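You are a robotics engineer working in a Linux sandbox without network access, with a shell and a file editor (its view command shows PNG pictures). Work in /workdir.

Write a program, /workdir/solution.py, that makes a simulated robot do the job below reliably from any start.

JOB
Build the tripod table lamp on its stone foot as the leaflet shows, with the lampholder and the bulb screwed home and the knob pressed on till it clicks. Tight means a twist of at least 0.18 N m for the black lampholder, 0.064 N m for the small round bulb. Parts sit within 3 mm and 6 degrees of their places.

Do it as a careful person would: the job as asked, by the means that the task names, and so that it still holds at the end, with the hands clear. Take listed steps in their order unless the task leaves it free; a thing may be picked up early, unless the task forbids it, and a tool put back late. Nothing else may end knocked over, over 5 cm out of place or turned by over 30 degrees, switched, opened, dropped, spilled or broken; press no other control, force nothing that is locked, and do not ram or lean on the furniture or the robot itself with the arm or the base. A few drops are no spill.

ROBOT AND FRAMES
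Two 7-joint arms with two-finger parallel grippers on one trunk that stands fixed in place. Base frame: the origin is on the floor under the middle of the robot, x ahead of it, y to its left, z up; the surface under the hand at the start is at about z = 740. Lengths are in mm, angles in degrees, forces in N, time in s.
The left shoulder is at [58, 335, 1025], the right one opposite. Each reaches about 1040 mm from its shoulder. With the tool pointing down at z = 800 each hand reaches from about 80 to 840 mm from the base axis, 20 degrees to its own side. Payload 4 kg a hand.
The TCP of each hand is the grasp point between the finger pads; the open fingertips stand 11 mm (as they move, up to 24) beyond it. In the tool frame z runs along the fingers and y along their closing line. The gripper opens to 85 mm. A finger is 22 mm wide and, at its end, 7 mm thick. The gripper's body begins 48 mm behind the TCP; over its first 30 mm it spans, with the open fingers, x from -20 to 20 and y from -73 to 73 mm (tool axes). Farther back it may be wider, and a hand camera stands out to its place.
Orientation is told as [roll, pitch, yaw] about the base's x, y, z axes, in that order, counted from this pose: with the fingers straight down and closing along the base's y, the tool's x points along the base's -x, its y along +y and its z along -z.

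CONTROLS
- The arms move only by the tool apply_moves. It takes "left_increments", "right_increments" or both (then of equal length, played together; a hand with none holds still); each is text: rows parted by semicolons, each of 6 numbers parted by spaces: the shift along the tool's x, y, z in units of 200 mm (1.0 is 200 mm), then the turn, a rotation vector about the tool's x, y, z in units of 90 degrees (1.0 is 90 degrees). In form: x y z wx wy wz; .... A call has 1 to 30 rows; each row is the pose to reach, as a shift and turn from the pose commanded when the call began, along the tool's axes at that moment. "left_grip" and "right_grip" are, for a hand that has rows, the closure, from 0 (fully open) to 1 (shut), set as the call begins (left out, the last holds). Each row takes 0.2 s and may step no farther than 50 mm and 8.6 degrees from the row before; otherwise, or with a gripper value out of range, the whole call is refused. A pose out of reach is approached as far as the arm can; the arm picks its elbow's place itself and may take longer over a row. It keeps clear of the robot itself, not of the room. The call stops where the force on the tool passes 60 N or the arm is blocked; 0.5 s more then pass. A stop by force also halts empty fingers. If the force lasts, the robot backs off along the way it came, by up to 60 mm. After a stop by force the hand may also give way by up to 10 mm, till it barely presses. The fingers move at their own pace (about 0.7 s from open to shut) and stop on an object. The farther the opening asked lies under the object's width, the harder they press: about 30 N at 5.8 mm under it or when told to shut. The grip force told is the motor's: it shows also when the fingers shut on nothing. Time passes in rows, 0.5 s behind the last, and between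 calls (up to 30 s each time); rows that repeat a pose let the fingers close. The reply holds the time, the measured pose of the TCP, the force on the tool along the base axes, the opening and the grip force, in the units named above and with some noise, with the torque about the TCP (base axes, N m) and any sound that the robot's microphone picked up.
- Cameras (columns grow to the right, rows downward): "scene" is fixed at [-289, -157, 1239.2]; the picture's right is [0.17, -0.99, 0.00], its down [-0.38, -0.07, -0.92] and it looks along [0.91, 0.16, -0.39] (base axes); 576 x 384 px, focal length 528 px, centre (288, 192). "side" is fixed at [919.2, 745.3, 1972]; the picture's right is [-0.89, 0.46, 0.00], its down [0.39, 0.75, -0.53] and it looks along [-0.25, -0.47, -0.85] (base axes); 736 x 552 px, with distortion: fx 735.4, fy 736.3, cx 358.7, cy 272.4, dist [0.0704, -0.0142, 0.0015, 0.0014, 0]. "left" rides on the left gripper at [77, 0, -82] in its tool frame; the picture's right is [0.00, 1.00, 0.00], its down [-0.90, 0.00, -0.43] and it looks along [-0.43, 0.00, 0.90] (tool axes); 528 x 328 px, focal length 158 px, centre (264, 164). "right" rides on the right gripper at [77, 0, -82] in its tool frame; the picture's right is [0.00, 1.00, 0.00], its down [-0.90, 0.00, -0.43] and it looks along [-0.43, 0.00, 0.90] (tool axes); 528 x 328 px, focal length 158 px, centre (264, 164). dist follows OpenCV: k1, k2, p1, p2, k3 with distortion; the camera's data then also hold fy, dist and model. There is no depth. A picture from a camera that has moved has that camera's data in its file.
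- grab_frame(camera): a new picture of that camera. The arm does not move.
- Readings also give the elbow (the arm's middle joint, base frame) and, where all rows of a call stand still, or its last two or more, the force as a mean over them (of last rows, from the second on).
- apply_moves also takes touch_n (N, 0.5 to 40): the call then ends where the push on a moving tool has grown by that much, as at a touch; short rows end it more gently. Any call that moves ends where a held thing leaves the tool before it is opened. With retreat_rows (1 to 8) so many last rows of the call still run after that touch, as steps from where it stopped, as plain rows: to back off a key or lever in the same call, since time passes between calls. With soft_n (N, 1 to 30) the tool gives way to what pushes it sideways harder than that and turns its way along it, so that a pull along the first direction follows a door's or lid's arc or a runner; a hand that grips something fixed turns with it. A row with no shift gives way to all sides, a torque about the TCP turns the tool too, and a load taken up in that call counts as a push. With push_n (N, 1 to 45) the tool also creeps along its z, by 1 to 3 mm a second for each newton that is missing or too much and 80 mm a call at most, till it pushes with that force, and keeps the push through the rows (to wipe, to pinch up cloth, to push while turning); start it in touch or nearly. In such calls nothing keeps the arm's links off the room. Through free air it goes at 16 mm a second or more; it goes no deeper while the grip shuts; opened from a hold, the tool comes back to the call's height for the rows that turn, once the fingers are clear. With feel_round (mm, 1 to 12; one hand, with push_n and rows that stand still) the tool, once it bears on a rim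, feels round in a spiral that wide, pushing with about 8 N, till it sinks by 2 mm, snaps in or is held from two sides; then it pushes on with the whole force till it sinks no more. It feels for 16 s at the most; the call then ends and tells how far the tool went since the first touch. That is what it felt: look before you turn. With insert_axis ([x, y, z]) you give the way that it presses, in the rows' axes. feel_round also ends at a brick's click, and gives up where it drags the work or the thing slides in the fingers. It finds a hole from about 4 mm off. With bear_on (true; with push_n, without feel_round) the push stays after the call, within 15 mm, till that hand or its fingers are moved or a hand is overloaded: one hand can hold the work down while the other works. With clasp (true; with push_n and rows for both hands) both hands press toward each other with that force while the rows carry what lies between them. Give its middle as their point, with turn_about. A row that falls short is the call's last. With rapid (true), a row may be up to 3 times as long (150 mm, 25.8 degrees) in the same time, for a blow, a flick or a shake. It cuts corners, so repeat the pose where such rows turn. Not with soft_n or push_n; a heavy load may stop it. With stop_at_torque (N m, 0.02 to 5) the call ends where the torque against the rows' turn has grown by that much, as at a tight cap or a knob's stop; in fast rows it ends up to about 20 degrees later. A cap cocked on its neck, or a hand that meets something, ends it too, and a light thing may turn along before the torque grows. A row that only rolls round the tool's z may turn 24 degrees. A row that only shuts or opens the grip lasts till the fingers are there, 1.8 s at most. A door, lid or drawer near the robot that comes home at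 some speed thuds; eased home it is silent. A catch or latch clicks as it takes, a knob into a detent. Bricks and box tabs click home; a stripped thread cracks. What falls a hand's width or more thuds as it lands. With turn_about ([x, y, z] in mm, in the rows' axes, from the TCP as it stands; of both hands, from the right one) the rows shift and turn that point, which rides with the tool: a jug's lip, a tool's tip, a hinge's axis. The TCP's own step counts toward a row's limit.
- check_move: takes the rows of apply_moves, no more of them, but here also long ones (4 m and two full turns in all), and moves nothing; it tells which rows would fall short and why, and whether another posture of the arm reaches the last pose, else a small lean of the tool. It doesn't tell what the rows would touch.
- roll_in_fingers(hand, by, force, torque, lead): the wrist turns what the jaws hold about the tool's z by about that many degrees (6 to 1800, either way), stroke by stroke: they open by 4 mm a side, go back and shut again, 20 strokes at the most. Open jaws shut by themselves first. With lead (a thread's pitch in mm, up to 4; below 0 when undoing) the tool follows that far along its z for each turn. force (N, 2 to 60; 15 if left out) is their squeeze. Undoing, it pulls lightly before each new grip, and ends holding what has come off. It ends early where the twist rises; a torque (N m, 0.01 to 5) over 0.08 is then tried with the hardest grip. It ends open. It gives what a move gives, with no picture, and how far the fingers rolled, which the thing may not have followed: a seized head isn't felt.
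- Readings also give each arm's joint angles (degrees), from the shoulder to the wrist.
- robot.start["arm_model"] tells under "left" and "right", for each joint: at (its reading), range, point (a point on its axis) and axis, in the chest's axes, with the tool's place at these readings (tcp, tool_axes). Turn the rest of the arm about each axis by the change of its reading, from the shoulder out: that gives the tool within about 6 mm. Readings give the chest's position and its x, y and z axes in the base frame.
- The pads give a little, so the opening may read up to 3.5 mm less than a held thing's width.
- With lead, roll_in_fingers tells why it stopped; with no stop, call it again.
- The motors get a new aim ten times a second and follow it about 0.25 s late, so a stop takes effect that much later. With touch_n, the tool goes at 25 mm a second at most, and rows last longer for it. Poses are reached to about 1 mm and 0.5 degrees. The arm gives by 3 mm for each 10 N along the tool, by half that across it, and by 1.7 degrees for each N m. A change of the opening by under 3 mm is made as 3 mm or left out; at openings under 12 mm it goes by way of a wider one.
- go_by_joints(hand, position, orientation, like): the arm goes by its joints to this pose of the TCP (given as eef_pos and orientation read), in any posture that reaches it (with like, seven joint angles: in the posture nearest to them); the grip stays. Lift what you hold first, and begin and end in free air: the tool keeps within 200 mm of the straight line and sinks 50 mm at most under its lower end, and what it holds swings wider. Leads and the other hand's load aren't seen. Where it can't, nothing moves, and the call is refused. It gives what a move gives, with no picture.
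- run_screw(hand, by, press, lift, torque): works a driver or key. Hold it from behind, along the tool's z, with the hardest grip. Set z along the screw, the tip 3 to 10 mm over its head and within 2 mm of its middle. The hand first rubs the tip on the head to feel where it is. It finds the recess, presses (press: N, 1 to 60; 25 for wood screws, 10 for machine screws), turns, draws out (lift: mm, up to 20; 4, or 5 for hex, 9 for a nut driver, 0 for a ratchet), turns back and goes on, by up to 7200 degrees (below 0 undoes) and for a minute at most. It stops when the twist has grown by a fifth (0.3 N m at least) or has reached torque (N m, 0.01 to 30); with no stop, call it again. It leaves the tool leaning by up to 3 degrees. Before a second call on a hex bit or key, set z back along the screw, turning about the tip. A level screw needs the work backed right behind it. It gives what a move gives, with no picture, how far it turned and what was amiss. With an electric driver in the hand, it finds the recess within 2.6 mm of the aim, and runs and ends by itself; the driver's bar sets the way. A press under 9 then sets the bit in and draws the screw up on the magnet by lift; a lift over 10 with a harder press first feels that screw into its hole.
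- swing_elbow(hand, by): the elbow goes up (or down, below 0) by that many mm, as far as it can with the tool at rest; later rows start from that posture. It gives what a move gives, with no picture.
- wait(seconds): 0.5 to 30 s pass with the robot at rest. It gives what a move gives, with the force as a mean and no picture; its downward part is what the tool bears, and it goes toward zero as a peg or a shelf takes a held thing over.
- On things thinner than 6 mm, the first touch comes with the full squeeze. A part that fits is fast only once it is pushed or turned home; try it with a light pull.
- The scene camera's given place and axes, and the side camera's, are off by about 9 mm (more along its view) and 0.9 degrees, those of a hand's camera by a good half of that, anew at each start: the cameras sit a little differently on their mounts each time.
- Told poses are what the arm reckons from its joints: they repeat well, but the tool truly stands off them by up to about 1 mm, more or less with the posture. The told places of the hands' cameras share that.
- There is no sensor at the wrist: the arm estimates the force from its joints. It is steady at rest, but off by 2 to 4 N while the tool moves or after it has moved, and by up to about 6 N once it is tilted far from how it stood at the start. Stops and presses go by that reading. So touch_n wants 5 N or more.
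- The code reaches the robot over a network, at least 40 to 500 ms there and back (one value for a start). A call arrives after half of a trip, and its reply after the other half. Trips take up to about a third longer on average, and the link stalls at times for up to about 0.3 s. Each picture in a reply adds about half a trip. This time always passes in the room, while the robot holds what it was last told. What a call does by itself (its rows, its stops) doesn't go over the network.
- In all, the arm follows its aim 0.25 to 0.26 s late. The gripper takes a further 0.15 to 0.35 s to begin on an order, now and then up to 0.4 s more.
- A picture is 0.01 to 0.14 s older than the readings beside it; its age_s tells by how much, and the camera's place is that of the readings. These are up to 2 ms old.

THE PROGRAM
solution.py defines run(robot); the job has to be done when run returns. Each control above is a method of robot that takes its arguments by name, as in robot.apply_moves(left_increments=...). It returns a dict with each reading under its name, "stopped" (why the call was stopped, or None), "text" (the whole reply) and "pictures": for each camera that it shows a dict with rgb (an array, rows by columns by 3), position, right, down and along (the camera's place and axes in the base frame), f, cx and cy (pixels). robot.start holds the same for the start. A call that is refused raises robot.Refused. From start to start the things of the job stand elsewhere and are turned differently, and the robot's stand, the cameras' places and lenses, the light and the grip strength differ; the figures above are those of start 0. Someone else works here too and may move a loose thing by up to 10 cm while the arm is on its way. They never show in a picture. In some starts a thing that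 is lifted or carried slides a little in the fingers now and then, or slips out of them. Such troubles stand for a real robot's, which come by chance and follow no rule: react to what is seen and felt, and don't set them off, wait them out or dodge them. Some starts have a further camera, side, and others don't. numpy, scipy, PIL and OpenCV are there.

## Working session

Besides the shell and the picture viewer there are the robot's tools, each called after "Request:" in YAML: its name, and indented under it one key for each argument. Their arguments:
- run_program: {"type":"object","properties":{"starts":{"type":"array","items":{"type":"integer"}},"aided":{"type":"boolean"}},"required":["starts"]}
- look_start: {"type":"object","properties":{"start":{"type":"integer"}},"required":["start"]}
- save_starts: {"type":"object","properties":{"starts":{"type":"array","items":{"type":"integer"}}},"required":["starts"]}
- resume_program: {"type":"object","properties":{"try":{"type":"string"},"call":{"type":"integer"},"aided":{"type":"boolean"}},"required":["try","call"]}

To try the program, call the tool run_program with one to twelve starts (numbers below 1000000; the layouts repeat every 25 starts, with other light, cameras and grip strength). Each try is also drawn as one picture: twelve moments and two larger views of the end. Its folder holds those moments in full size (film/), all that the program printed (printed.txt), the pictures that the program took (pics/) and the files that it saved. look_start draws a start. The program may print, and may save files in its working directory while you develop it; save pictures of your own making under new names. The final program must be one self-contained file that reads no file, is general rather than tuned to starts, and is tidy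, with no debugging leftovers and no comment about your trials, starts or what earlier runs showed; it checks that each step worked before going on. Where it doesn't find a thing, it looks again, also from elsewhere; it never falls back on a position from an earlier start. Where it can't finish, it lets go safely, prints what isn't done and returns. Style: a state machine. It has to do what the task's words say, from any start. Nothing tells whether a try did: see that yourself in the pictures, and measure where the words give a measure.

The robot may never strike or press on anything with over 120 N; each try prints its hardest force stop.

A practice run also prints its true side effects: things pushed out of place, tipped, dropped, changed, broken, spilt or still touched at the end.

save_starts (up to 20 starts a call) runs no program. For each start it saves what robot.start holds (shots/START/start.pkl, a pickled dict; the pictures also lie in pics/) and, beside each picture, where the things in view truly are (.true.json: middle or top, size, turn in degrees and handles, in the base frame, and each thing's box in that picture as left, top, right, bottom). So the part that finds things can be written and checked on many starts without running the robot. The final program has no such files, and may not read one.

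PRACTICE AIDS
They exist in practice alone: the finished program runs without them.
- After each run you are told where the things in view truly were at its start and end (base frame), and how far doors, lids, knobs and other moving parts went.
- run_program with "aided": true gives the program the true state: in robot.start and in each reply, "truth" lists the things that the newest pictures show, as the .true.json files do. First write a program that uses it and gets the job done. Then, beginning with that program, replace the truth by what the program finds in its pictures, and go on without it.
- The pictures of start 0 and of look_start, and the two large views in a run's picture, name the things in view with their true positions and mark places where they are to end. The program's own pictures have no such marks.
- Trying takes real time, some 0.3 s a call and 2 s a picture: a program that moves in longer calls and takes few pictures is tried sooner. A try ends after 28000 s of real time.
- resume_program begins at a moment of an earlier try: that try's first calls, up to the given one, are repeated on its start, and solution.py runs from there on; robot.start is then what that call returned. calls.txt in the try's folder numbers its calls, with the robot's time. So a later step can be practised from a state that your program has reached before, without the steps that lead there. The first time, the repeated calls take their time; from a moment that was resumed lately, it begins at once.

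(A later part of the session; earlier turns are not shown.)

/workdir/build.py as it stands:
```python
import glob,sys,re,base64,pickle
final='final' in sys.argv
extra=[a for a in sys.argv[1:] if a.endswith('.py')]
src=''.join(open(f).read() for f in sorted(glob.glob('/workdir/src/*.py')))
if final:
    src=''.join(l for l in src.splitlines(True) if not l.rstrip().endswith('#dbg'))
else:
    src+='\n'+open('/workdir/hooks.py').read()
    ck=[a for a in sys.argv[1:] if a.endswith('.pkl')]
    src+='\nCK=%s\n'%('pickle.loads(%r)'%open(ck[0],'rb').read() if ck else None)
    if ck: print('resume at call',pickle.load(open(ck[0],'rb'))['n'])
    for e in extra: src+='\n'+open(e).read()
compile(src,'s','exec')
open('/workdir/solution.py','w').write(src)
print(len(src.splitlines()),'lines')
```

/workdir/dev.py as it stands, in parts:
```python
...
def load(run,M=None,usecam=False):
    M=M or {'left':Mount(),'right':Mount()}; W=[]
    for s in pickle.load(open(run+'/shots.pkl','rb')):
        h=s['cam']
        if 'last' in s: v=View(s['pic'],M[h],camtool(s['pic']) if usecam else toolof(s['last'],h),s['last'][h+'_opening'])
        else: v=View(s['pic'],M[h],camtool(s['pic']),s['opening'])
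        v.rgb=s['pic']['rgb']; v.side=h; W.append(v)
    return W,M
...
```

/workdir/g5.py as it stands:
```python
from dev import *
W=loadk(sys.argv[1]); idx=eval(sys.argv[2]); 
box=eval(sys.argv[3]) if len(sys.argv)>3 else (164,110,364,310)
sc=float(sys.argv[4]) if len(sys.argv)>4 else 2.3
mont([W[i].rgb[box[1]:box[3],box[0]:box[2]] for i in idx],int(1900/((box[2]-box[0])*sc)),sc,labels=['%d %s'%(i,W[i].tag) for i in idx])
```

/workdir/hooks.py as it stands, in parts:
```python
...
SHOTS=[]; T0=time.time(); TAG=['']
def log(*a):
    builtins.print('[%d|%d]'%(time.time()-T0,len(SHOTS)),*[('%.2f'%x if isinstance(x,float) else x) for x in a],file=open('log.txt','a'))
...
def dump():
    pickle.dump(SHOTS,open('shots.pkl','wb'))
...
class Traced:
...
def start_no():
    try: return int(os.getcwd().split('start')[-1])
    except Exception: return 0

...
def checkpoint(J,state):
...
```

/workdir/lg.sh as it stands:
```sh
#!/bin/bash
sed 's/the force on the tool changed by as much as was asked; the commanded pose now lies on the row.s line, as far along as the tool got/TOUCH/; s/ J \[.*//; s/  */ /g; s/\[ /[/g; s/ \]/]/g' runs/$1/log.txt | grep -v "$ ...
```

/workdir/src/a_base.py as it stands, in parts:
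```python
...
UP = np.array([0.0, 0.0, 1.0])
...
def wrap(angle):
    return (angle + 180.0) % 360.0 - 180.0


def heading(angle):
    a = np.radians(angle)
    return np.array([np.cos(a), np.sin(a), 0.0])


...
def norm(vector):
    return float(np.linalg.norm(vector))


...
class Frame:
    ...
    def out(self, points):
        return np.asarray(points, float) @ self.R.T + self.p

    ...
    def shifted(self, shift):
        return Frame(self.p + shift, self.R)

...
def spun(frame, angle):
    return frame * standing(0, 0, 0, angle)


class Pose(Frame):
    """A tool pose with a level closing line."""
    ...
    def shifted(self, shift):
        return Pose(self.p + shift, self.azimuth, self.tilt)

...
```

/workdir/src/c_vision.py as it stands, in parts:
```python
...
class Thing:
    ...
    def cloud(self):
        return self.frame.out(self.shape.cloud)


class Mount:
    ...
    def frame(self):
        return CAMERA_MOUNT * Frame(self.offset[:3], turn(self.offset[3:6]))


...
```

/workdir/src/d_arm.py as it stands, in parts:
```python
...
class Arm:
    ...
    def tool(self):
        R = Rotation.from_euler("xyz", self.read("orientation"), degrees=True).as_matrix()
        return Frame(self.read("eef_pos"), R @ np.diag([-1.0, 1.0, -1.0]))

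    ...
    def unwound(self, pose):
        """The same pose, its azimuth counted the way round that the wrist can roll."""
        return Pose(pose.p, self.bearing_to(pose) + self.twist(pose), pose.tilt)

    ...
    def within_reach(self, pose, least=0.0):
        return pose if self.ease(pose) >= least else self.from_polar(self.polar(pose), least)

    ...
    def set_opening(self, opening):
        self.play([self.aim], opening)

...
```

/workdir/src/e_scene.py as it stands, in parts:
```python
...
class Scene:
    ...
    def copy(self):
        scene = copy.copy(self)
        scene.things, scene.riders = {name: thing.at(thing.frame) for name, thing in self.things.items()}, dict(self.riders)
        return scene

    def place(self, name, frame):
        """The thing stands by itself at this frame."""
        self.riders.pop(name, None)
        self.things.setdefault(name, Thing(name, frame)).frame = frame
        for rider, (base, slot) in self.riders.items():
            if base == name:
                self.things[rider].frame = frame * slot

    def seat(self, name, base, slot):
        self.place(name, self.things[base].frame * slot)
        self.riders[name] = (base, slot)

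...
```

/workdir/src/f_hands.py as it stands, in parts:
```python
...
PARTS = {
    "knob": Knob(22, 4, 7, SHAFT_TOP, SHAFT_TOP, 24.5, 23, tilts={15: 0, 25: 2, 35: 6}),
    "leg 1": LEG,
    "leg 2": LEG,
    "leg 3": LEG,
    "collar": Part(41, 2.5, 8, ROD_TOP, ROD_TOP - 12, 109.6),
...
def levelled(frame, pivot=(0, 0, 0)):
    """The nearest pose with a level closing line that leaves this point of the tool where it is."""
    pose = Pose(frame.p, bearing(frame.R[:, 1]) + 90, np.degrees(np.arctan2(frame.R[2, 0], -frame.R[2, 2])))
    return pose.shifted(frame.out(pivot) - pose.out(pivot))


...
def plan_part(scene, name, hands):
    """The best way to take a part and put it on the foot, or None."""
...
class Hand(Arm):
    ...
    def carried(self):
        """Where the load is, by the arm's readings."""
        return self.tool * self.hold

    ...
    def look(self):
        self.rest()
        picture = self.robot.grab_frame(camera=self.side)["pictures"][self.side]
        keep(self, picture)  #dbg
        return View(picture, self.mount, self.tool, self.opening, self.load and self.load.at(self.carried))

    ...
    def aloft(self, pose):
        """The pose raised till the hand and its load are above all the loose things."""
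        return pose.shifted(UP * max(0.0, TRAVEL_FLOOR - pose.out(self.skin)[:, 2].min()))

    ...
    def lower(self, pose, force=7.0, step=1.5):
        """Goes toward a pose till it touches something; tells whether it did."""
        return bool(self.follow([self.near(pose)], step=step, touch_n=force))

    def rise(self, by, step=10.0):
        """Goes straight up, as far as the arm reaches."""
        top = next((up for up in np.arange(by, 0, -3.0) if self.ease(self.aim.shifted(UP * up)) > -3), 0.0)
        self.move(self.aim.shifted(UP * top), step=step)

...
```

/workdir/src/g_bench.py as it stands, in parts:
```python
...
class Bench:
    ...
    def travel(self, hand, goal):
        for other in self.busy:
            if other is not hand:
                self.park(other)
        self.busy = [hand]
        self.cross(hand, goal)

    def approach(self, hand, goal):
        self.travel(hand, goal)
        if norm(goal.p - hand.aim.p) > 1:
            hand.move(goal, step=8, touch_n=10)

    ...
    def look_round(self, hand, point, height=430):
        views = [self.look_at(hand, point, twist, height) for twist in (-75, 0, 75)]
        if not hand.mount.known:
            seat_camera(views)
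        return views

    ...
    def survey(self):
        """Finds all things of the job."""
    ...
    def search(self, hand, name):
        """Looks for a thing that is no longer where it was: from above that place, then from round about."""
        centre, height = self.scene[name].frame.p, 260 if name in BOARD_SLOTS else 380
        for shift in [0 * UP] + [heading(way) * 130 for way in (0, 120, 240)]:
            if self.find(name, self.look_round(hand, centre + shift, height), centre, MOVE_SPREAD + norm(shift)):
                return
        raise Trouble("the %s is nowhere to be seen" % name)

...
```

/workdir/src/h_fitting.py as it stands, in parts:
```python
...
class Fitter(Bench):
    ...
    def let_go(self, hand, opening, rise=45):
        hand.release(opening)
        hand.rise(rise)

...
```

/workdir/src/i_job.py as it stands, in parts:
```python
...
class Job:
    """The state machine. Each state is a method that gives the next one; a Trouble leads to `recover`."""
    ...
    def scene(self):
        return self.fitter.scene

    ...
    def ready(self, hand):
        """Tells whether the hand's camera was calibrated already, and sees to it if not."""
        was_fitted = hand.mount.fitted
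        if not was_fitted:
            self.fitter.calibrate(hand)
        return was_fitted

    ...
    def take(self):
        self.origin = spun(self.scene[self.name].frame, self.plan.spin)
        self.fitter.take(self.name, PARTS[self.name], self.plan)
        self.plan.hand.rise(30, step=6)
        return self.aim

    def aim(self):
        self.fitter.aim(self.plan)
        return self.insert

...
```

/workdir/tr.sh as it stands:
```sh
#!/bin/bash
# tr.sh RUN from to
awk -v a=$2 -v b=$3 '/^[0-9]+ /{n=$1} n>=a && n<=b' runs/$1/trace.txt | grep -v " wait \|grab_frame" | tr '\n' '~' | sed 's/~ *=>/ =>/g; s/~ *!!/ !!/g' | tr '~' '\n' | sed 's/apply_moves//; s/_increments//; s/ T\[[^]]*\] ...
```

```bash
cd /workdir; python3 g5.py runs/022_start103 "[17,18,19,20,22,23,25,26]" "(184,110,344,300)" 2.9; ./lg.sh 022_start112 "cal \|overview\|confirm" 140 | head -42 | tail -33
```

```text
[106|11] mount right [-0.09 2.25 2.61 -0.72 -0.14 -0.11 -0.75]
[110|12] shaft [2.25 1.13 46.28]
[170|12] site 10.50 [-38.33 23.57 0.] 25.00 -31.38
[200|12] site 12.17 [-59.6 6.88 0.] 25.00 -18.49
[211|12] site 12.17 [-51.11 31.42 0.] 25.00 -17.66
[238|15] grasp foot op 7.10 y 0.38 seen [1.23 0.14 3.3] [-0.04 0.84 0.] 0.27
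[252|17] ===== knob right 15.00 0.00 -9.97
[267|20] grasp knob op 22.00 y 0.34 seen [-0.02 0.07 0.03] [-0.01 0.01 -0.] 0.82
[274|21] track knob [-0.76 -0.01 0.73] [0. -2.44 0.] share 1.00/0.82 op 0.0
[280|22] track knob [-0.62 -0.03 0.78] [0. -1.85 0.] share 0.99/0.82 op 0.0
[286|22] try knob [0. 0.] level 33.0 off [-0.24 0.81] F [-0.5 0.1 0.6]
[291|22] try knob [0.82 0.47] level 33.0 off [0.77 0.13] F [-0.1 1.8 -0.1]
[298|22] try knob [-0.82 -0.48] level 24.1 off [-0.31 -0.7] F [-0.7 1.9 0.6]
[304|22] pressed right p [618. -80.4 804.6] d [-0.39 0.2 0.] F [-1.3 0.6 4.2] op 0.00 g 33.10 stop stopped in row 20 (right hand): TOUCH ['h
[308|23] check knob [-0.74 -0.68 -1.22] [0.61 1.07 -0.] 1.00 17
[308|23] ===== leg 1 left 25.00 180.00 -12.68
[349|30] mount left [-1.66 -2.78 2.73 0.01 0.02 0.51 -0.45]
[349|30] ===== leg 1 left 25.00 180.00 -9.67
[363|33] grasp leg 1 op 9.90 y -1.01 seen [0.1 0.19 -0.45] [0.01 -0.31 -0.] 0.58
[370|34] track leg 1 [-0.94 -0.04 -0.31] [-0. -0.04 -0.] share 0.67/0.58 op 0.0
[378|35] track leg 1 [-0.2 -0.02 -0.38] [0. 0.19 -0.] share 0.65/0.58 op 0.0
[386|35] try leg 1 [0. 0.] level 7.2 off [-1.03 0.46] F [1. 2.8 8.2]
[391|36] check leg 1 [-0.09 -0.41 0.34] [-0.14 -0.5 -0.98] 0.92 36
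[391|36] ===== leg 2 left -15.00 0.00 -16.24
[404|39] grasp leg 2 op 9.90 y 1.61 seen [0.35 0.55 -1.57] [-0.13 0.87 -0.] 0.82
[414|40] track leg 2 [3. -0.05 -1.76] [0.02 2.15 0.] share 0.96/0.82 op 0.0
[414|40] SLID
[414|40] neighbour cover 0.22 72
[414|40] TROUBLE the cover is not where it was
[448|44] find cover [419.64 -97.6 758.] -137.81 [1.71 0.64 0.71 0.62 0.59 0.62 0.59 0.56]
[454|45] track leg 2 [-2.86 -0.18 -0.3] [0.07 -1.03 0.] share 0.73/0.82 op 0.0
[454|45] SLID
[461|46] track leg 2 [-3.79 -0.24 0.29] [0.04 -1.54 0.] share 0.99/0.82 op 0.0
```

View /workdir/tmp/m.png

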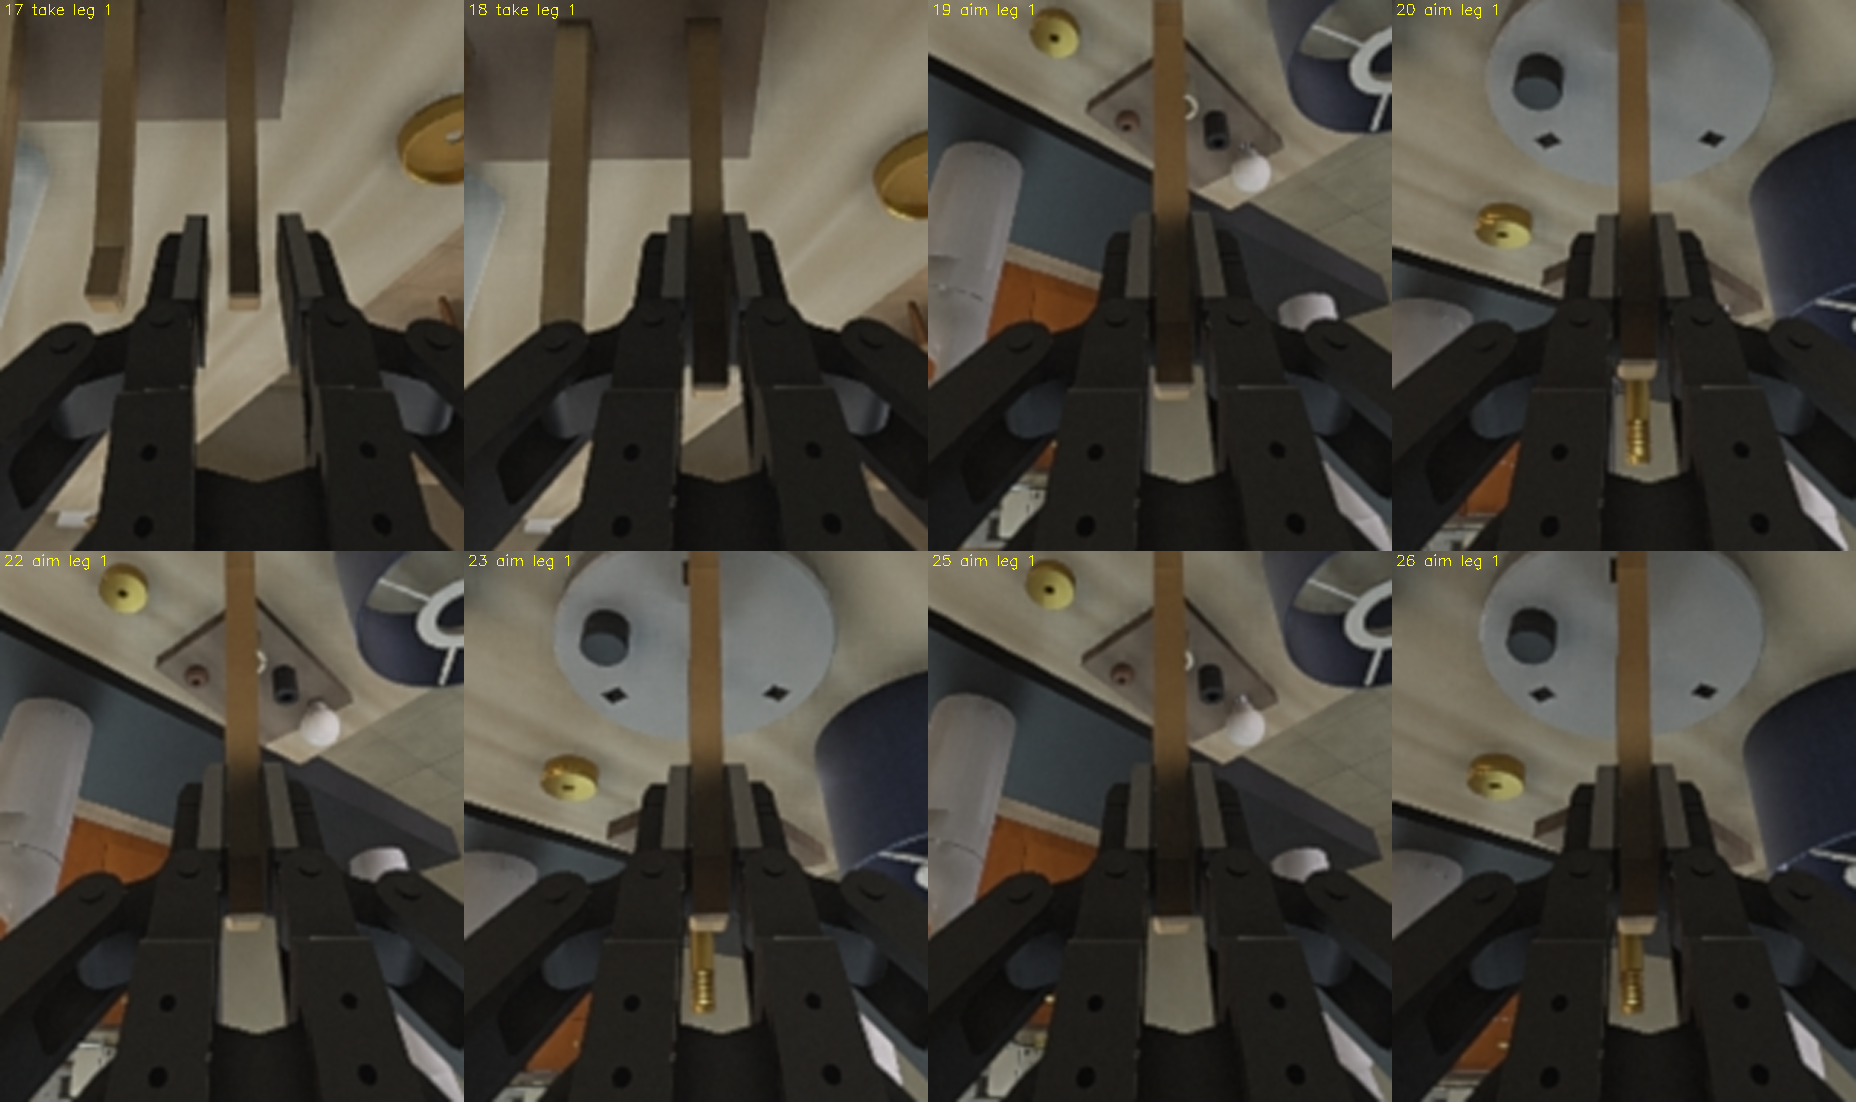

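```bash
cd /workdir; for r in 117 108 100; do echo "#### $r"; ./lg.sh 022_start$r "cal \|overview\|confirm\|find \|SLID\|mount\|shaft\|check\|pressed\|site" 110 | sed 's/ off .*//; s/ share.*//' | awk '/ try /{n++; if(n>3){k=k" "$NF; next}} !/ try /{if(k!="")print "    more:"k; k=""; n=0} {print}' | cut -c1-330; done | sed 's/^\[[0-9]*|/[/' | head -190
```

```text
#### 117
[19] grasp foot op 7.00 y 0.07 seen [3.88 0.09 3.08] [-0.03 1.64 0.] 0.17
[21] ===== knob right 15.00 0.00 -10.14
[24] grasp knob op 21.40 y 0.36 seen [-0.49 -0.16 0.58] [0.03 -1.24 -0.] 0.73
[25] track knob [0.15 0. -0.35] [-0. -1.58 -0.]
[26] track knob [-0.82 0.07 1.15] [-0.01 -1.52 0.]
[26] try knob [0. 0.] level 23.9
[27] ===== leg 1 left 15.00 180.00 -9.80
[30] grasp leg 1 op 10.10 y 0.44 seen [1.39 0.28 0.51] [-0.01 0.9 0.] 0.74
[31] track leg 1 [-0.53 0.02 0.65] [-0.01 -0.06 0.]
[32] track leg 1 [-2.09 0.03 -0.13] [-0.03 -1.13 -0.]
[32] try leg 1 [0. 0.] level 7.0
[33] ===== leg 2 left -15.00 0.00 -12.96
[36] grasp leg 2 op 10.10 y -0.62 seen [2.81 -0.16 -2.95] [0.09 2.84 -0.] 0.86
[37] track leg 2 [-2.7 0.16 1.77] [0.02 -0.75 0.]
[38] track leg 2 [-3.1 0.14 1.7] [-0.01 -1.51 0.]
[38] try leg 2 [0. 0.] level 7.6
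[39] ===== leg 3 right 35.00 180.00 -16.82
[42] grasp leg 3 op 10.10 y -0.18 seen [-0.6 0.14 -0.82] [0.01 -0.4 -0.] 1.00
[43] track leg 3 [-4.34 0.3 -1.34] [-0. -2.67 0.]
[44] track leg 3 [-3.3 0.09 -0.32] [-0.01 -1.97 0.]
[44] try leg 3 [0. 0.] level 7.9
[45] ===== collar left 25.00 0.00 -2.30
[47] TROUBLE the collar is not where it was
[54] ===== collar left 25.00 0.00 -1.93
[57] grasp collar op 39.80 y -0.51 seen [-0.72 -0.18 1.1] [0.02 -0.2 -0.] 0.94
[58] track collar [-3.32 0.09 2.22] [-0.01 -1.51 -0.]
[59] track collar [-2.98 0.1 2.04] [-0.02 -1.91 -0.]
[59] try collar [0. 0.] level 112.7
[59] try collar [0.82 0.47] level 161.0
[59] try collar [-0.82 -0.48] level 112.7
    more: 112.7 112.7 160.8 112.8 161.0 112.7 160.8 112.9 160.6 160.7 160.7 112.5 160.9 112.4 160.4 160.9 160.8 160.7 160.7 160.2 160.7 161.0 160.8 160.7 160.8 161.0 160.5 160.9 160.8 112.5 160.6 160.9 161.1 161.5
[59] TROUBLE the collar does not go in
[61] track collar [-4.38 0.12 1.86] [-0.02 -2.17 -0.]
[62] track collar [-3.56 0.24 1.38] [-0.03 -0.64 0.]
[62] try collar [0. 0.] level 117.4
[62] try collar [0.82 0.47] level 161.3
[62] try collar [-0.82 -0.48] level 113.3
    more: 161.2 113.2 160.9 113.4 161.1 161.1 161.1 113.4 161.1 113.3 161.2 113.3 160.9 113.1 160.9 161.2 161.2 161.0 161.0 161.3 160.8 161.4 161.0 161.1 160.9 113.2 160.9 161.2 160.7 113.0 160.9 124.0 160.8 161.3
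[62] TROUBLE the collar does not go in
[64] track collar [-4.04 0.11 1.86] [-0.02 -1.36 -0.]
[65] track collar [-3.98 0.2 1.92] [-0.02 -1.18 -0.]
[65] try collar [0. 0.] level 160.6
[65] try collar [0.82 0.47] level 112.9
[65] try collar [-0.82 -0.48] level 160.6
    more: 160.8 113.0 160.8 113.0 112.9 161.0 160.7 112.8 160.7 123.1 160.8 112.6 161.0 112.7 160.7 112.6 160.9 160.7 160.5 160.9 160.9 161.0 160.9 160.9 160.6 112.8 160.7 160.9 160.7 160.9 160.7 112.7 160.7 160.7
[65] TROUBLE the collar does not go in
[67] track collar [-3.56 0.23 0.9] [-0.03 -1.57 -0.]
[68] track collar [-3.74 0.29 1.14] [-0.02 -1.86 -0.]
[68] try collar [0. 0.] level 152.5
[68] try collar [0.82 0.47] level 160.5
[68] try collar [-0.82 -0.48] level 160.7
    more: 160.5
[68] TROUBLE the left hand was stopped: fell short
[70] track collar [-2.02 0.3 -0.3] [-0.04 0.25 0.]
[71] track collar [-1.98 0.21 -0.5] [-0.02 -0.05 0.]
[71] try collar [0. 0.] level 162.5
[71] try collar [0.82 0.47] level 162.9
[71] try collar [-0.82 -0.48] level 162.4
    more: 162.5 162.3 162.2 162.3 162.6 162.0 162.5 162.1 162.1 129.2 162.7 162.5 162.4 162.2 162.2 162.5 162.9 162.5 162.3 128.9 162.2 162.9 162.8 162.0 162.7 162.6 162.4 163.2 162.7 162.9 162.3 158.9 162.5 163.1
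[71] TROUBLE the collar does not go in
[71] END ['collar', 'bead', 'sleeve', 'cup', 'holder', 'cover', 'bulb', 'tube', 'shade']
#### 108
[12] grasp foot op 7.20 y -1.32 seen [-1.01 -0.53 1.6] [0.15 -0.13 -0.] 0.57
[14] ===== knob right 15.00 0.00 -14.94
[17] grasp knob op 22.00 y 0.23 seen [-0.33 -0.01 0.54] [0. -0.59 -0.] 1.00
[18] track knob [-0.43 -0. 0.49] [0. -0.65 -0.]
[19] track knob [-0.35 0.01 0.42] [0. -0.56 -0.]
[19] try knob [0. 0.] level 23.4
[20] ===== leg 1 right 25.00 180.00 -10.11
[23] grasp leg 1 op 9.90 y 0.16 seen [-0.35 0.1 0.95] [0.01 -0.11 -0.] 1.00
[24] track leg 1 [-0.48 0.05 0.59] [0.01 -0.08 -0.]
[25] track leg 1 [-2. 0.03 -0.31] [-0.01 -0.81 -0.]
[25] try leg 1 [0. 0.] level 7.6
[26] ===== leg 2 left -25.00 0.00 -12.59
[33] ===== leg 2 left -25.00 0.00 -9.64
[36] grasp leg 2 op 9.90 y -1.04 seen [2.08 -0.35 -1.] [0.1 1.8 0.] 0.92
[37] track leg 2 [0.53 0.01 -0.37] [-0.01 0.01 -0.]
[38] track leg 2 [-0.37 0.09 0.31] [-0.03 -0.04 0.]
[38] try leg 2 [0. 0.] level 7.4
[39] ===== leg 3 right 25.00 180.00 -15.44
[42] grasp leg 3 op 9.90 y -0.33 seen [-1.9 -0.32 0.27] [-0.02 -0.92 0.] 0.88
[43] track leg 3 [0.37 -0. 0.83] [0.01 0.38 -0.]
[44] track leg 3 [0.86 -0.04 1.01] [0.01 0.97 0.]
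[44] try leg 3 [0. 0.] level 7.6
[45] ===== collar left 25.00 0.00 -2.14
[48] grasp collar op 40.70 y 0.13 seen [-2.28 0.1 2.13] [-0.02 -2.41 0.] 0.88
[49] track collar [-0.34 -0.02 0.17] [0.01 -1.48 -0.]
[50] track collar [-0.97 -0.06 0.63] [0. -2.92 -0.]
[50] try collar [0. 0.] level 109.4
[51] ===== bead left 25.00 0.00 -12.95
[54] grasp bead op 25.80 y -0.60 seen [-1.19 -0.09 0.42] [0.01 -2.14 -0.] 0.69
[55] track bead [-0.63 0.17 1.54] [-0.03 1.86 -0.]
[56] track bead [-0.81 0.16 1.69] [-0.03 1.11 -0.]
[56] try bead [0. 0.] level 125.0
[57] ===== sleeve left 25.00 0.00 -13.53
[60] grasp sleeve op 14.10 y -0.26 seen [-0.25 -0.09 0.66] [0.01 -0.34 -0.] 0.90
[61] track sleeve [1.03 0.1 -0.77] [-0.02 -0.39 0.]
[62] track sleeve [1.56 -0.1 -0.98] [0. 1.09 0.]
[62] try sleeve [0. 0.] level 141.3
[63] ===== cup left 25.00 0.00 -1.50
[66] grasp cup op 61.90 y -0.05 seen [-3.42 0.21 4.01] [-0.01 -1.21 0.] 0.77
[67] track cup [2.96 -0.18 -3.78] [0.04 1.47 -0.]
[68] track cup [2.58 -0.27 -3.29] [0.06 -0.24 -0.]
[68] try cup [0. 0.] level 157.1
[69] ===== holder right 0.00 0.00 -2.80
[72] grasp holder op 25.80 y 0.06 seen [-1.24 -0.03 1.6] [0.03 -1.03 0.] 0.90
[73] track holder [-0.62 0.1 1.55] [0.01 2.25 -0.]
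[74] track holder [-0.27 0.22 1.23] [-0.03 2.52 0.]
[74] rim 170.10
[74] try holder [0. 0.] level 165.0
[74] rolled 720.00 None [628. -83.7 943.7]
[74] rolled 1440.00 None [628.6 -83.8 941.9]
[74] rolled 1528.00 it turns too hard, or the strokes slip, at about 0.30 N m [628.7 -82.9 942.3]
[74] rolled 1530.00 the twist at the wrist rose to the torque asked for [628.8 -83.1 942.4]
[75] ===== cover left 25.00 0.00 -4.50
[78] grasp cover op 31.90 y -1.48 seen [-0.32 0.04 0.71] [-0.04 0.15 -0.] 0.96
[79] track cover [0.24 -0.5 -3.55] [0.03 1. 0.]
[80] track cover [0.16 -0.4 -2.95] [0.02 2.16 -0.]
[80] try cover [0. 0.] level 158.6
[81] ===== bulb right 0.00 0.00 -1.91
[84] grasp bulb op 39.10 y -0.57 seen [-0.87 -0.25 0.56] [0.02 -0.27 0.] 0.91
[85] track bulb [0.11 -0.15 -0.11] [0.01 0.03 0.]
[86] track bulb [0.08 -0.19 0.13] [0.02 0.03 0.]
[86] try bulb [0. 0.] level 184.5
[86] rolled 720.00 None [628.2 -83.4 979.2]
[86] rolled 1071.00 the twist at the wrist rose to the torque asked for [628.7 -83. 977.8]
[87] ===== tube left 35.00 0.00 -4.42
[90] grasp tube op 55.50 y 0.30 seen [-1.2 -0.15 1.33] [-0.02 -0.17 -0.] 0.80
[91] track tube [0.09 -0.21 -0.13] [0.2 -0.01 -0.]
[92] track tube [0.27 0.05 0.08] [-0. 0.14 0.]
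[92] try tube [0. 0.] level 169.9
[92] try tube [0.82 0.47] level 170.0
[92] try tube [-0.82 -0.48] level 169.9
    more: 169.8 168.9 169.7 169.4 170.2 169.5 170.3 169.3 170.1 169.4 170.3 169.4 170.0 169.7 169.7 170.2
[92] TROUBLE the tube does not go in
[94] track tube [-4.52 -0.17 -3.47] [0.14 -3.93 -0.]
[95] track tube [1.87 -0.08 0.65] [0.02 1.21 -0.]
[95] try tube [0. 0.] level 169.7
[95] try tube [0.82 0.47] level 169.9
[95] try tube [-0.82 -0.48] level 172.8
    more: 172.8 172.5 172.7 172.6 172.9 172.7 172.6 172.7 172.9 172.8 172.7 172.5 173.0 172.6 172.7 172.7 172.8 172.7 173.0 172.7 172.6 172.8 172.8 172.7 172.8 172.5 172.7 173.0 172.8 172.6 172.9 172.2 172.7 172.8
[95] TROUBLE the tube does not go in
[97] track tube [-4.05 0. -0.03] [-0.03 -0.97 -0.]
[98] track tube [-4.18 -0.01 0.28] [-0.05 -0.86 0.]
[98] try tube [0. 0.] level 172.8
[98] try tube [0.82 0.47] level 172.6
[98] try tube [-0.82 -0.48] level 172.7
    more: 172.6 172.6 172.5 172.5 172.9 172.8 172.6 172.6 172.7 172.6 172.5 172.7 172.8 172.5 172.6 172.6 172.7 172.4 173.0 172.6 172.6 172.7 175.5 175.5 175.5
[98] TROUBLE the left hand was stopped: fell short
[100] track tube [1.35 0.1 2.44] [-0.07 2.68 0.]
[101] track tube [-1.79 0.04 5.01] [-0.09 4.07 0.01]
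[101] try tube [0. 0.] level 167.3
[101] try tube [0.82 0.47] level 175.9
[101] try tube [-0.82 -0.48] level 176.3
    more: 175.9 175.7 176.3 175.4 175.9 175.7 176.0 175.6 176.0
[101] TROUBLE the left hand was stopped: fell short
[103] track tube [-3.5 0.1 3.22] [-0.06 1.45 0.]
[104] track tube [-4.38 0.33 7.13] [-0.12 2.1 -0.]
[104] try tube [0. 0.] level 175.8
[104] try tube [0.82 0.47] level 175.8
[104] try tube [-0.82 -0.48] level 175.6
    more: 176.0 175.5 175.8 175.5 175.9 175.6 175.8 175.5 175.6 175.6
[104] TROUBLE the left hand was stopped: fell short
[106] track tube [4.13 -0.27 1.28] [-0.14 3.85 0.01]
[107] track tube [-0.23 -0.44 5.07] [-0.14 4.69 0.]
[107] try tube [0. 0.] level 174.1
[107] try tube [0.82 0.47] level 175.3
[107] try tube [-0.82 -0.48] level 167.5
[107] TROUBLE the left hand was stopped: fell short
[107] END ['tube', 'shade']
#### 100
[19] grasp foot op 7.20 y -0.83 seen [-1.22 -0.43 0.02] [0.12 -0.36 0.] 0.62
[21] ===== knob left 15.00 0.00 -11.28
[24] grasp knob op 21.60 y -0.26 seen [-0.1 0.03 -0.05] [-0. -0.96 0.] 0.78
[25] track knob [-0.18 -0.02 0.09] [0.01 -1.4 -0.]
[26] track knob [-0.34 0.03 0.25] [-0. -0.91 0.]
[26] try knob [0. 0.] level 24.0
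[27] ===== leg 1 left -25.00 0.00 -8.22
[30] grasp leg 1 op 10.00 y -0.16 seen [2.65 -0.07 -2.12] [0.01 2.45 0.] 0.87
[31] track leg 1 [0.08 -0.05 -0.06] [0.01 0.18 0.]
[32] track leg 1 [-0.53 -0.04 0.46] [0.01 -0.02 -0.]
[32] try leg 1 [0. 0.] level 20.0
[32] try leg 1 [0.82 0.47] level 20.7
[32] try leg 1 [-0.82 -0.48] level 7.4
[33] ===== leg 2 left -25.00 0.00 -9.21
[36] grasp leg 2 op 10.00 y 0.07 seen [0.78 -0.16 -2.18] [-0. 1.6 -0.] 0.93
[37] track leg 2 [1.76 -0.04 -0.11] [0.01 1.45 0.]
[38] track leg 2 [-0.62 0.01 2.27] [-0.05 -1.3 0.]
[38] try leg 2 [0. 0.] level 7.4
```

```bash
cd /workdir; ./lg.sh 022_start108 | grep "tube" | grep -v try | head -12; python3 g5.py runs/022_start108 "[89,90,91,93,94,96]" "(114,0,414,328)" 2.0; ./tr.sh 022_start108 1 2000 | grep -n "Stopped\|!!" | tail -3 | cut -c1-400; cat shots/0/pics/*left*.true.json | head -40
```

```text
[48|4] find tube [852.82 36. 740.] 0.00 [1.74 0.89 0.78]
[77|8] cal tube [854.01 36.6 740.] 0.00 0.94 413
[347|33] cal tube [855.43 37.14 740.] 0.00 0.84 389
[979|87] ===== tube left 35.00 0.00 -4.42
[988|88] confirm tube [-0.07 0.27 0.] 0.00 0.92 124
[991|89] confirm tube [-0.13 -0.31 0.] 0.00 0.99 124
[994|90] grasp tube op 55.50 y 0.30 seen [-1.2 -0.15 1.33] [-0.02 -0.17 -0.] 0.80
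[1001|91] track tube [0.09 -0.21 -0.13] [0.2 -0.01 -0.] share 0.86/0.80 op 0.0
[1003|92] track tube [0.27 0.05 0.08] [-0. 0.14 0.] share 0.74/0.80 op 0.0
[1192|92] TROUBLE the tube does not go in
[1201|94] track tube [-4.52 -0.17 -3.47] [0.14 -3.93 -0.] share 0.85/0.80 op -0.4
[1204|95] track tube [1.87 -0.08 0.65] [0.02 1.21 -0.] share 0.62/0.80 op -0.4
952:1177 {'touch_n': 7.0, 'left': '13 rows -> [-7.71 -0.01 10.04 0. 0. 0.]'} => t2142.5 p[625.1, -80.6, 1004.2] o[0.0, 35.8, 143.9] F[1.6, -2.0, 1.4] op54.7 J[24 35 -21 80 23 33 -17] !! stopped in row 9 (left hand): TOUCH
968:1200 {'touch_n': 7.0, 'left': '13 rows -> [-7.04 -0.52 9.86 0. 0. 0.]'} => t2179.7 p[623.6, -79.6, 1002.7] o[0.0, 35.0, 144.0] F[0.8, -0.9, 2.2] op54.7 J[23 35 -22 79 24 34 -18] !! stopped in row 8 (left hand): TOUCH
973:1205 {'touch_n': 7.0, 'left': '15 rows -> [-8.86 -0. 11.4 0. 0. 0.]'} => t2185.8 p[624.0, -79.5, 1003.9] o[0.0, 35.0, 144.0] F[-0.4, -1.2, 0.4] op54.7 J[23 35 -22 79 24 35 -18] !! stopped in row 6 (left hand): TOUCH
{"time_s": 0.0, "things": [{"name": "stone lamp foot", "centre": [647.0, -27.0, 825.0], "size": [140.0, 140.0, 170.0], "yaw": 134.0, "tilt": 0, "foot_top_z": [740.0, 910.0], "box": [116, 160, 191, 231]}, {"name": "oak lamp leg", "centre": [672.0, 154.0, 804.0], "size": [53.0, 10.0, 114.0], "yaw": -130.0, "tilt": 3, "foot_top_z": [746.0, 862.0], "box": [219, 187, 233, 226]}, {"name": "oak lamp leg", "centre": [704.0, 127.0, 804.0], "size": [53.0, 10.0, 114.0], "yaw": -130.0, "tilt": 3, "foot_top_z": [746.0, 862.0], "box": [211, 196, 223, 236]}, {"name": "oak lamp leg", "centre": [736.0, 100.0, 804.0], "size": [53.0, 10.0, 114.0], "yaw": -130.0, "tilt": 3, "foot_top_z": [746.0, 862.0], "box": [205, 206, 214, 245]}, {"name": "brass leg collar", "centre": [569.0, 122.0, 748.0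], "size": [41.0, 41.0, 16.0], "yaw": -51.0, "tilt": 0, "foot_top_z": [740.0, 756.0], "box": [205, 150, 222, 167]}, {"name": "walnut bead", "centre": [405.0, -7.0, 766.0], "size": [26.0, 26.0, 16.0], "yaw": -134.0, "tilt": 0, "foot_top_z": [758.0, 774.0], "box": [130, 83, 146, 97]}, {"name": "brass neck sleeve", "centre": [364.0, -50.0, 766.0], "size": [15.0, 15.0, 16.0], "yaw": -134.0, "tilt": 0, "foot_top_z": [758.0, 774.0], "box": [101, 61, 116, 71]}, {"name": "brass lamp cup", "centre": [772.0, 346.0, 746.0], "size": [62.0, 62.0, 13.0], "yaw": -39.0, "tilt": 0, "foot_top_z": [740.0, 753.0], "box": [283, 207, 303, 225]}, {"name": "cream cover sleeve", "centre": [451.0, -51.0, 774.0], "size": [33.0, 33.0, 32.0], "yaw": -134.0, "tilt": 0, "foot_top_z": [758.0, 790.0], "box": [108, 105, 136, 123]}, {"name": "opal diffuser tube", "centre": [671.0, 270.0, 786.0], "size": [56.0, 56.0, 92.0], "yaw": -114.0, "tilt": 0, "foot_top_z": [740.0, 832.0], "box": [259, 180, 282, 219]}, {"name": "navy lampshade", "centre": [548.0, -312.0, 787.0], "size": [150.0, 150.0, 95.0], "yaw": 121.0, "tilt": 0, "foot_top_z": [740.0, 835.0], "box": [0, 121, 80, 195]}, {"name": "black lampholder", "centre": [410.0, -94.0, 775.0], "size": [26.0, 26.0, 34.0], "yaw": -134.0, "tilt": 0, "foot_top_z": [758.0, 792.0], "box": [78, 85, 107, 100]}, {"name": "small round bulb", "centre": [368.0, -138.0, 779.0], "size": [40.0, 40.0, 67.0], "yaw": -134.0, "tilt": 0, "foot_top_z": [746.0, 813.0], "box": [30, 55, 75, 80]}, {"name": "black dimmer knob", "centre": [322.0, -93.0, 766.0], "size": [22.0, 22.0, 16.0], "yaw": -134.0, "tilt": 0, "foot_top_z": [758.0, 774.0], "box": [65, 32, 87, 49]}, {"name": "lamp fittings board", "centre": [387.0, -72.0, 753.0], "size": [180.0, 125.0, 26.0], "yaw": -134.0, "tilt": 0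, "foot_top_z": [740.0, 766.0], "box": [54, 12, 165, 131]}, {"name": "leg rack", "centre": [702.0, 125.0, 751.0], "size": [85.0, 125.0, 22.0], "yaw": -130.0, "tilt": 0, "foot_top_z": [740.0, 762.0], "box": [205, 176, 245, 220]}]}
```

View /workdir/tmp/m.png

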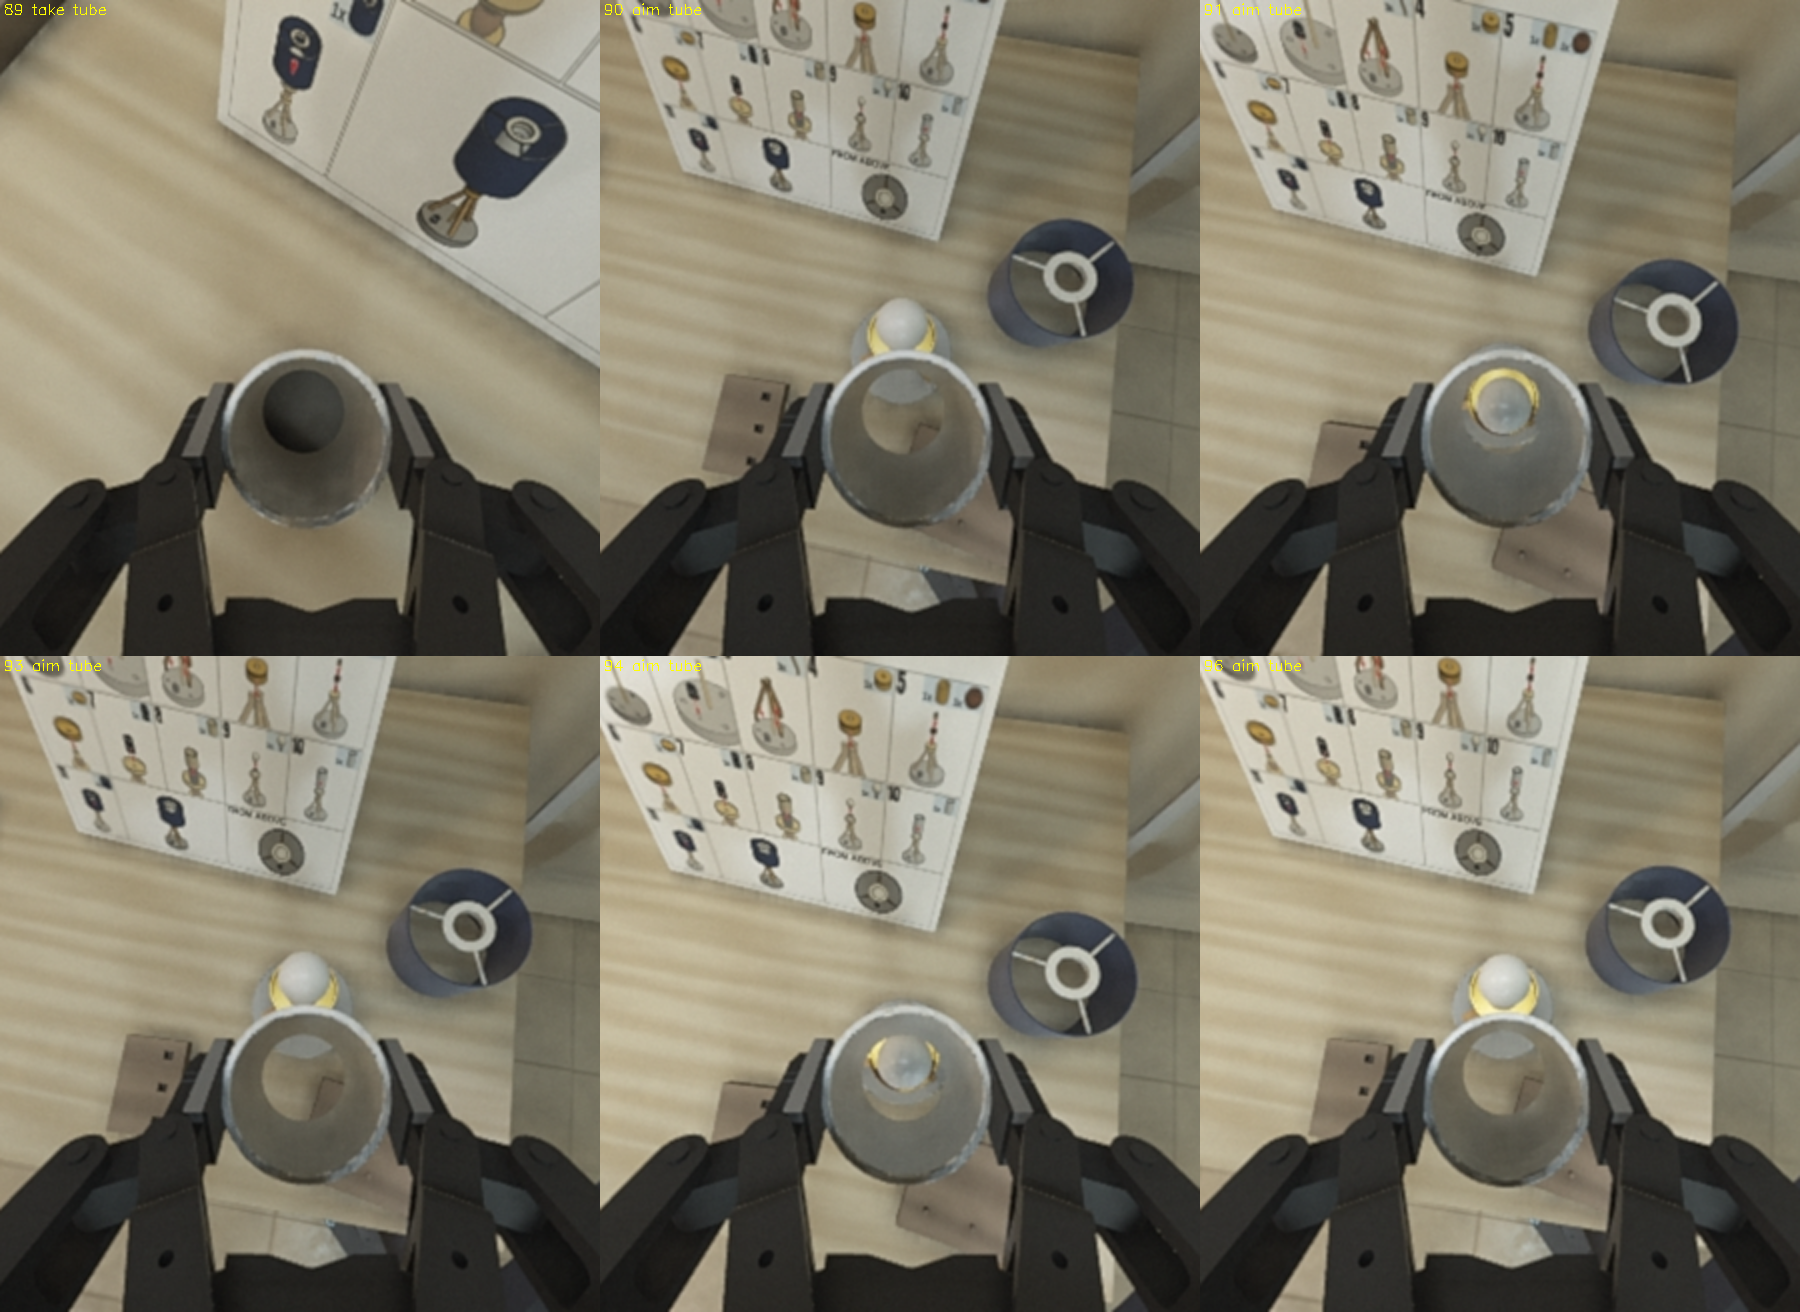

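```bash
cd /workdir; grep -n "feel_round\|soft_n" x*.py | head; cat > x7.py <<'E'
NAMES={'knob':'knob','collar':'collar','bead':'bead','sleeve':'neck sleeve','cup':'cup','holder':'lampholder','cover':'cover','bulb':'bulb','tube':'tube','shade':'lampshade','leg':'lamp leg'}
class Tr2(Traced):
    def __getattr__(s,name):
        f=Traced.__getattr__(s,name)
        def call(**k):
            r=f(**k)
            if name=='grab_frame': s.truth=r.get('truth')
            return r
        return call
def true_of(R,name,near):
    T=R.truth
    if isinstance(T,dict): T=T.get('things',T)
    c=[t for t in T if NAMES[name.split()[0]] in t['name']]
    return min(c,key=lambda t:norm(np.array(t['centre'])-near)) if c else None
def run(robot):
    R=Tr2(robot); J=Job(R); B=J.fitter
    try:
        TAG[0]='survey'; B.survey(); checkpoint(J,J.choose)
        order=['knob','collar','bead','sleeve','cup','holder','cover','bulb','tube','shade','leg 1','leg 3']
        k=start_no()%len(order); order=order[k:]+order[:k]
        for name in order:
          try:
            TAG[0]='take '+name
            plan=plan_part(B.scene,name,B.hands)
            if not plan: log('no plan',name); continue
            h=plan.hand; J.ready(h); part=PARTS[name]; org=spun(B.scene[name].frame,plan.spin); rider=B.scene.riders.get(name); f0=B.scene[name].frame
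            log('=====',name,h.side,levelled(plan.grip).tilt,levelled(plan.grip).azimuth)
            B.take(name,part,plan); g=h.aim; TAG[0]='wave '+name
            def tell():
                t=true_of(R,name,h.tool.p); SHOTS[-1]['true']=t
                if t:
                    c=h.carried.out(h.load.shape.cloud); mid=h.carried.out((h.load.shape.cloud.min(0)+h.load.shape.cloud.max(0))/2)
                    d=np.array(t['centre'])-mid
                    log('true t%.0f'%h.reply['t'],'fwd/side/up',np.array([d@heading(h.aim.azimuth),d@heading(h.aim.azimuth+90),d[2]]),'tilt',t['tilt'],'yaw %.0f'%wrap(t['yaw']-h.carried.yaw),'op',h.opening)
                else: log('true none')
            tell(); h.rise(30,step=6); h.look(); tell()
            for i in range(8):
                c=B.scene['foot'].frame.p if i%2==0 else g.p
                goal=h.within_reach(h.unwound(Pose(np.r_[c[:2],g.p[2]],g.azimuth+(i%3-1)*20,g.tilt)),5)
                B.travel(h,h.aloft(goal).shifted(UP*(30*(i%3)))); h.look(); tell()
            B.approach(h,g.shifted(UP*30)); h.look(); tell(); h.lower(g.shifted(-UP*3),step=2)
            B.let_go(h,part.wide)
            if rider: B.scene.seat(name,*rider)
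            else: B.scene.place(name,f0)
          except Dropped as e:
            log('DROPPED',name,h.tool.p,h.reply['text'][-200:]); TAG[0]='dropped '+name; c=h.tool.p.copy(); h.load=None
            h.set_opening(85); h.rise(30); B.look_round(h,c,380); log(true_of(R,name,c))
          except Trouble as e:
            log('TROUBLE',e); h.load=None; h.set_opening(part.wide); h.rise(40)
            if isinstance(e,Moved):
                try: B.search(h,e.name)
                except Trouble as e: log(e)
          dump()
    except Exception: log(traceback.format_exc())
    dump()
E
python3 build.py x7.py
```

```text
x1.py:64:    h.play([h.aim]*2,push_n=push,feel_round=width,insert_axis=[float(x) for x in ax]); note(h,'feel %.1f'%height(B,h))
2014 lines
```

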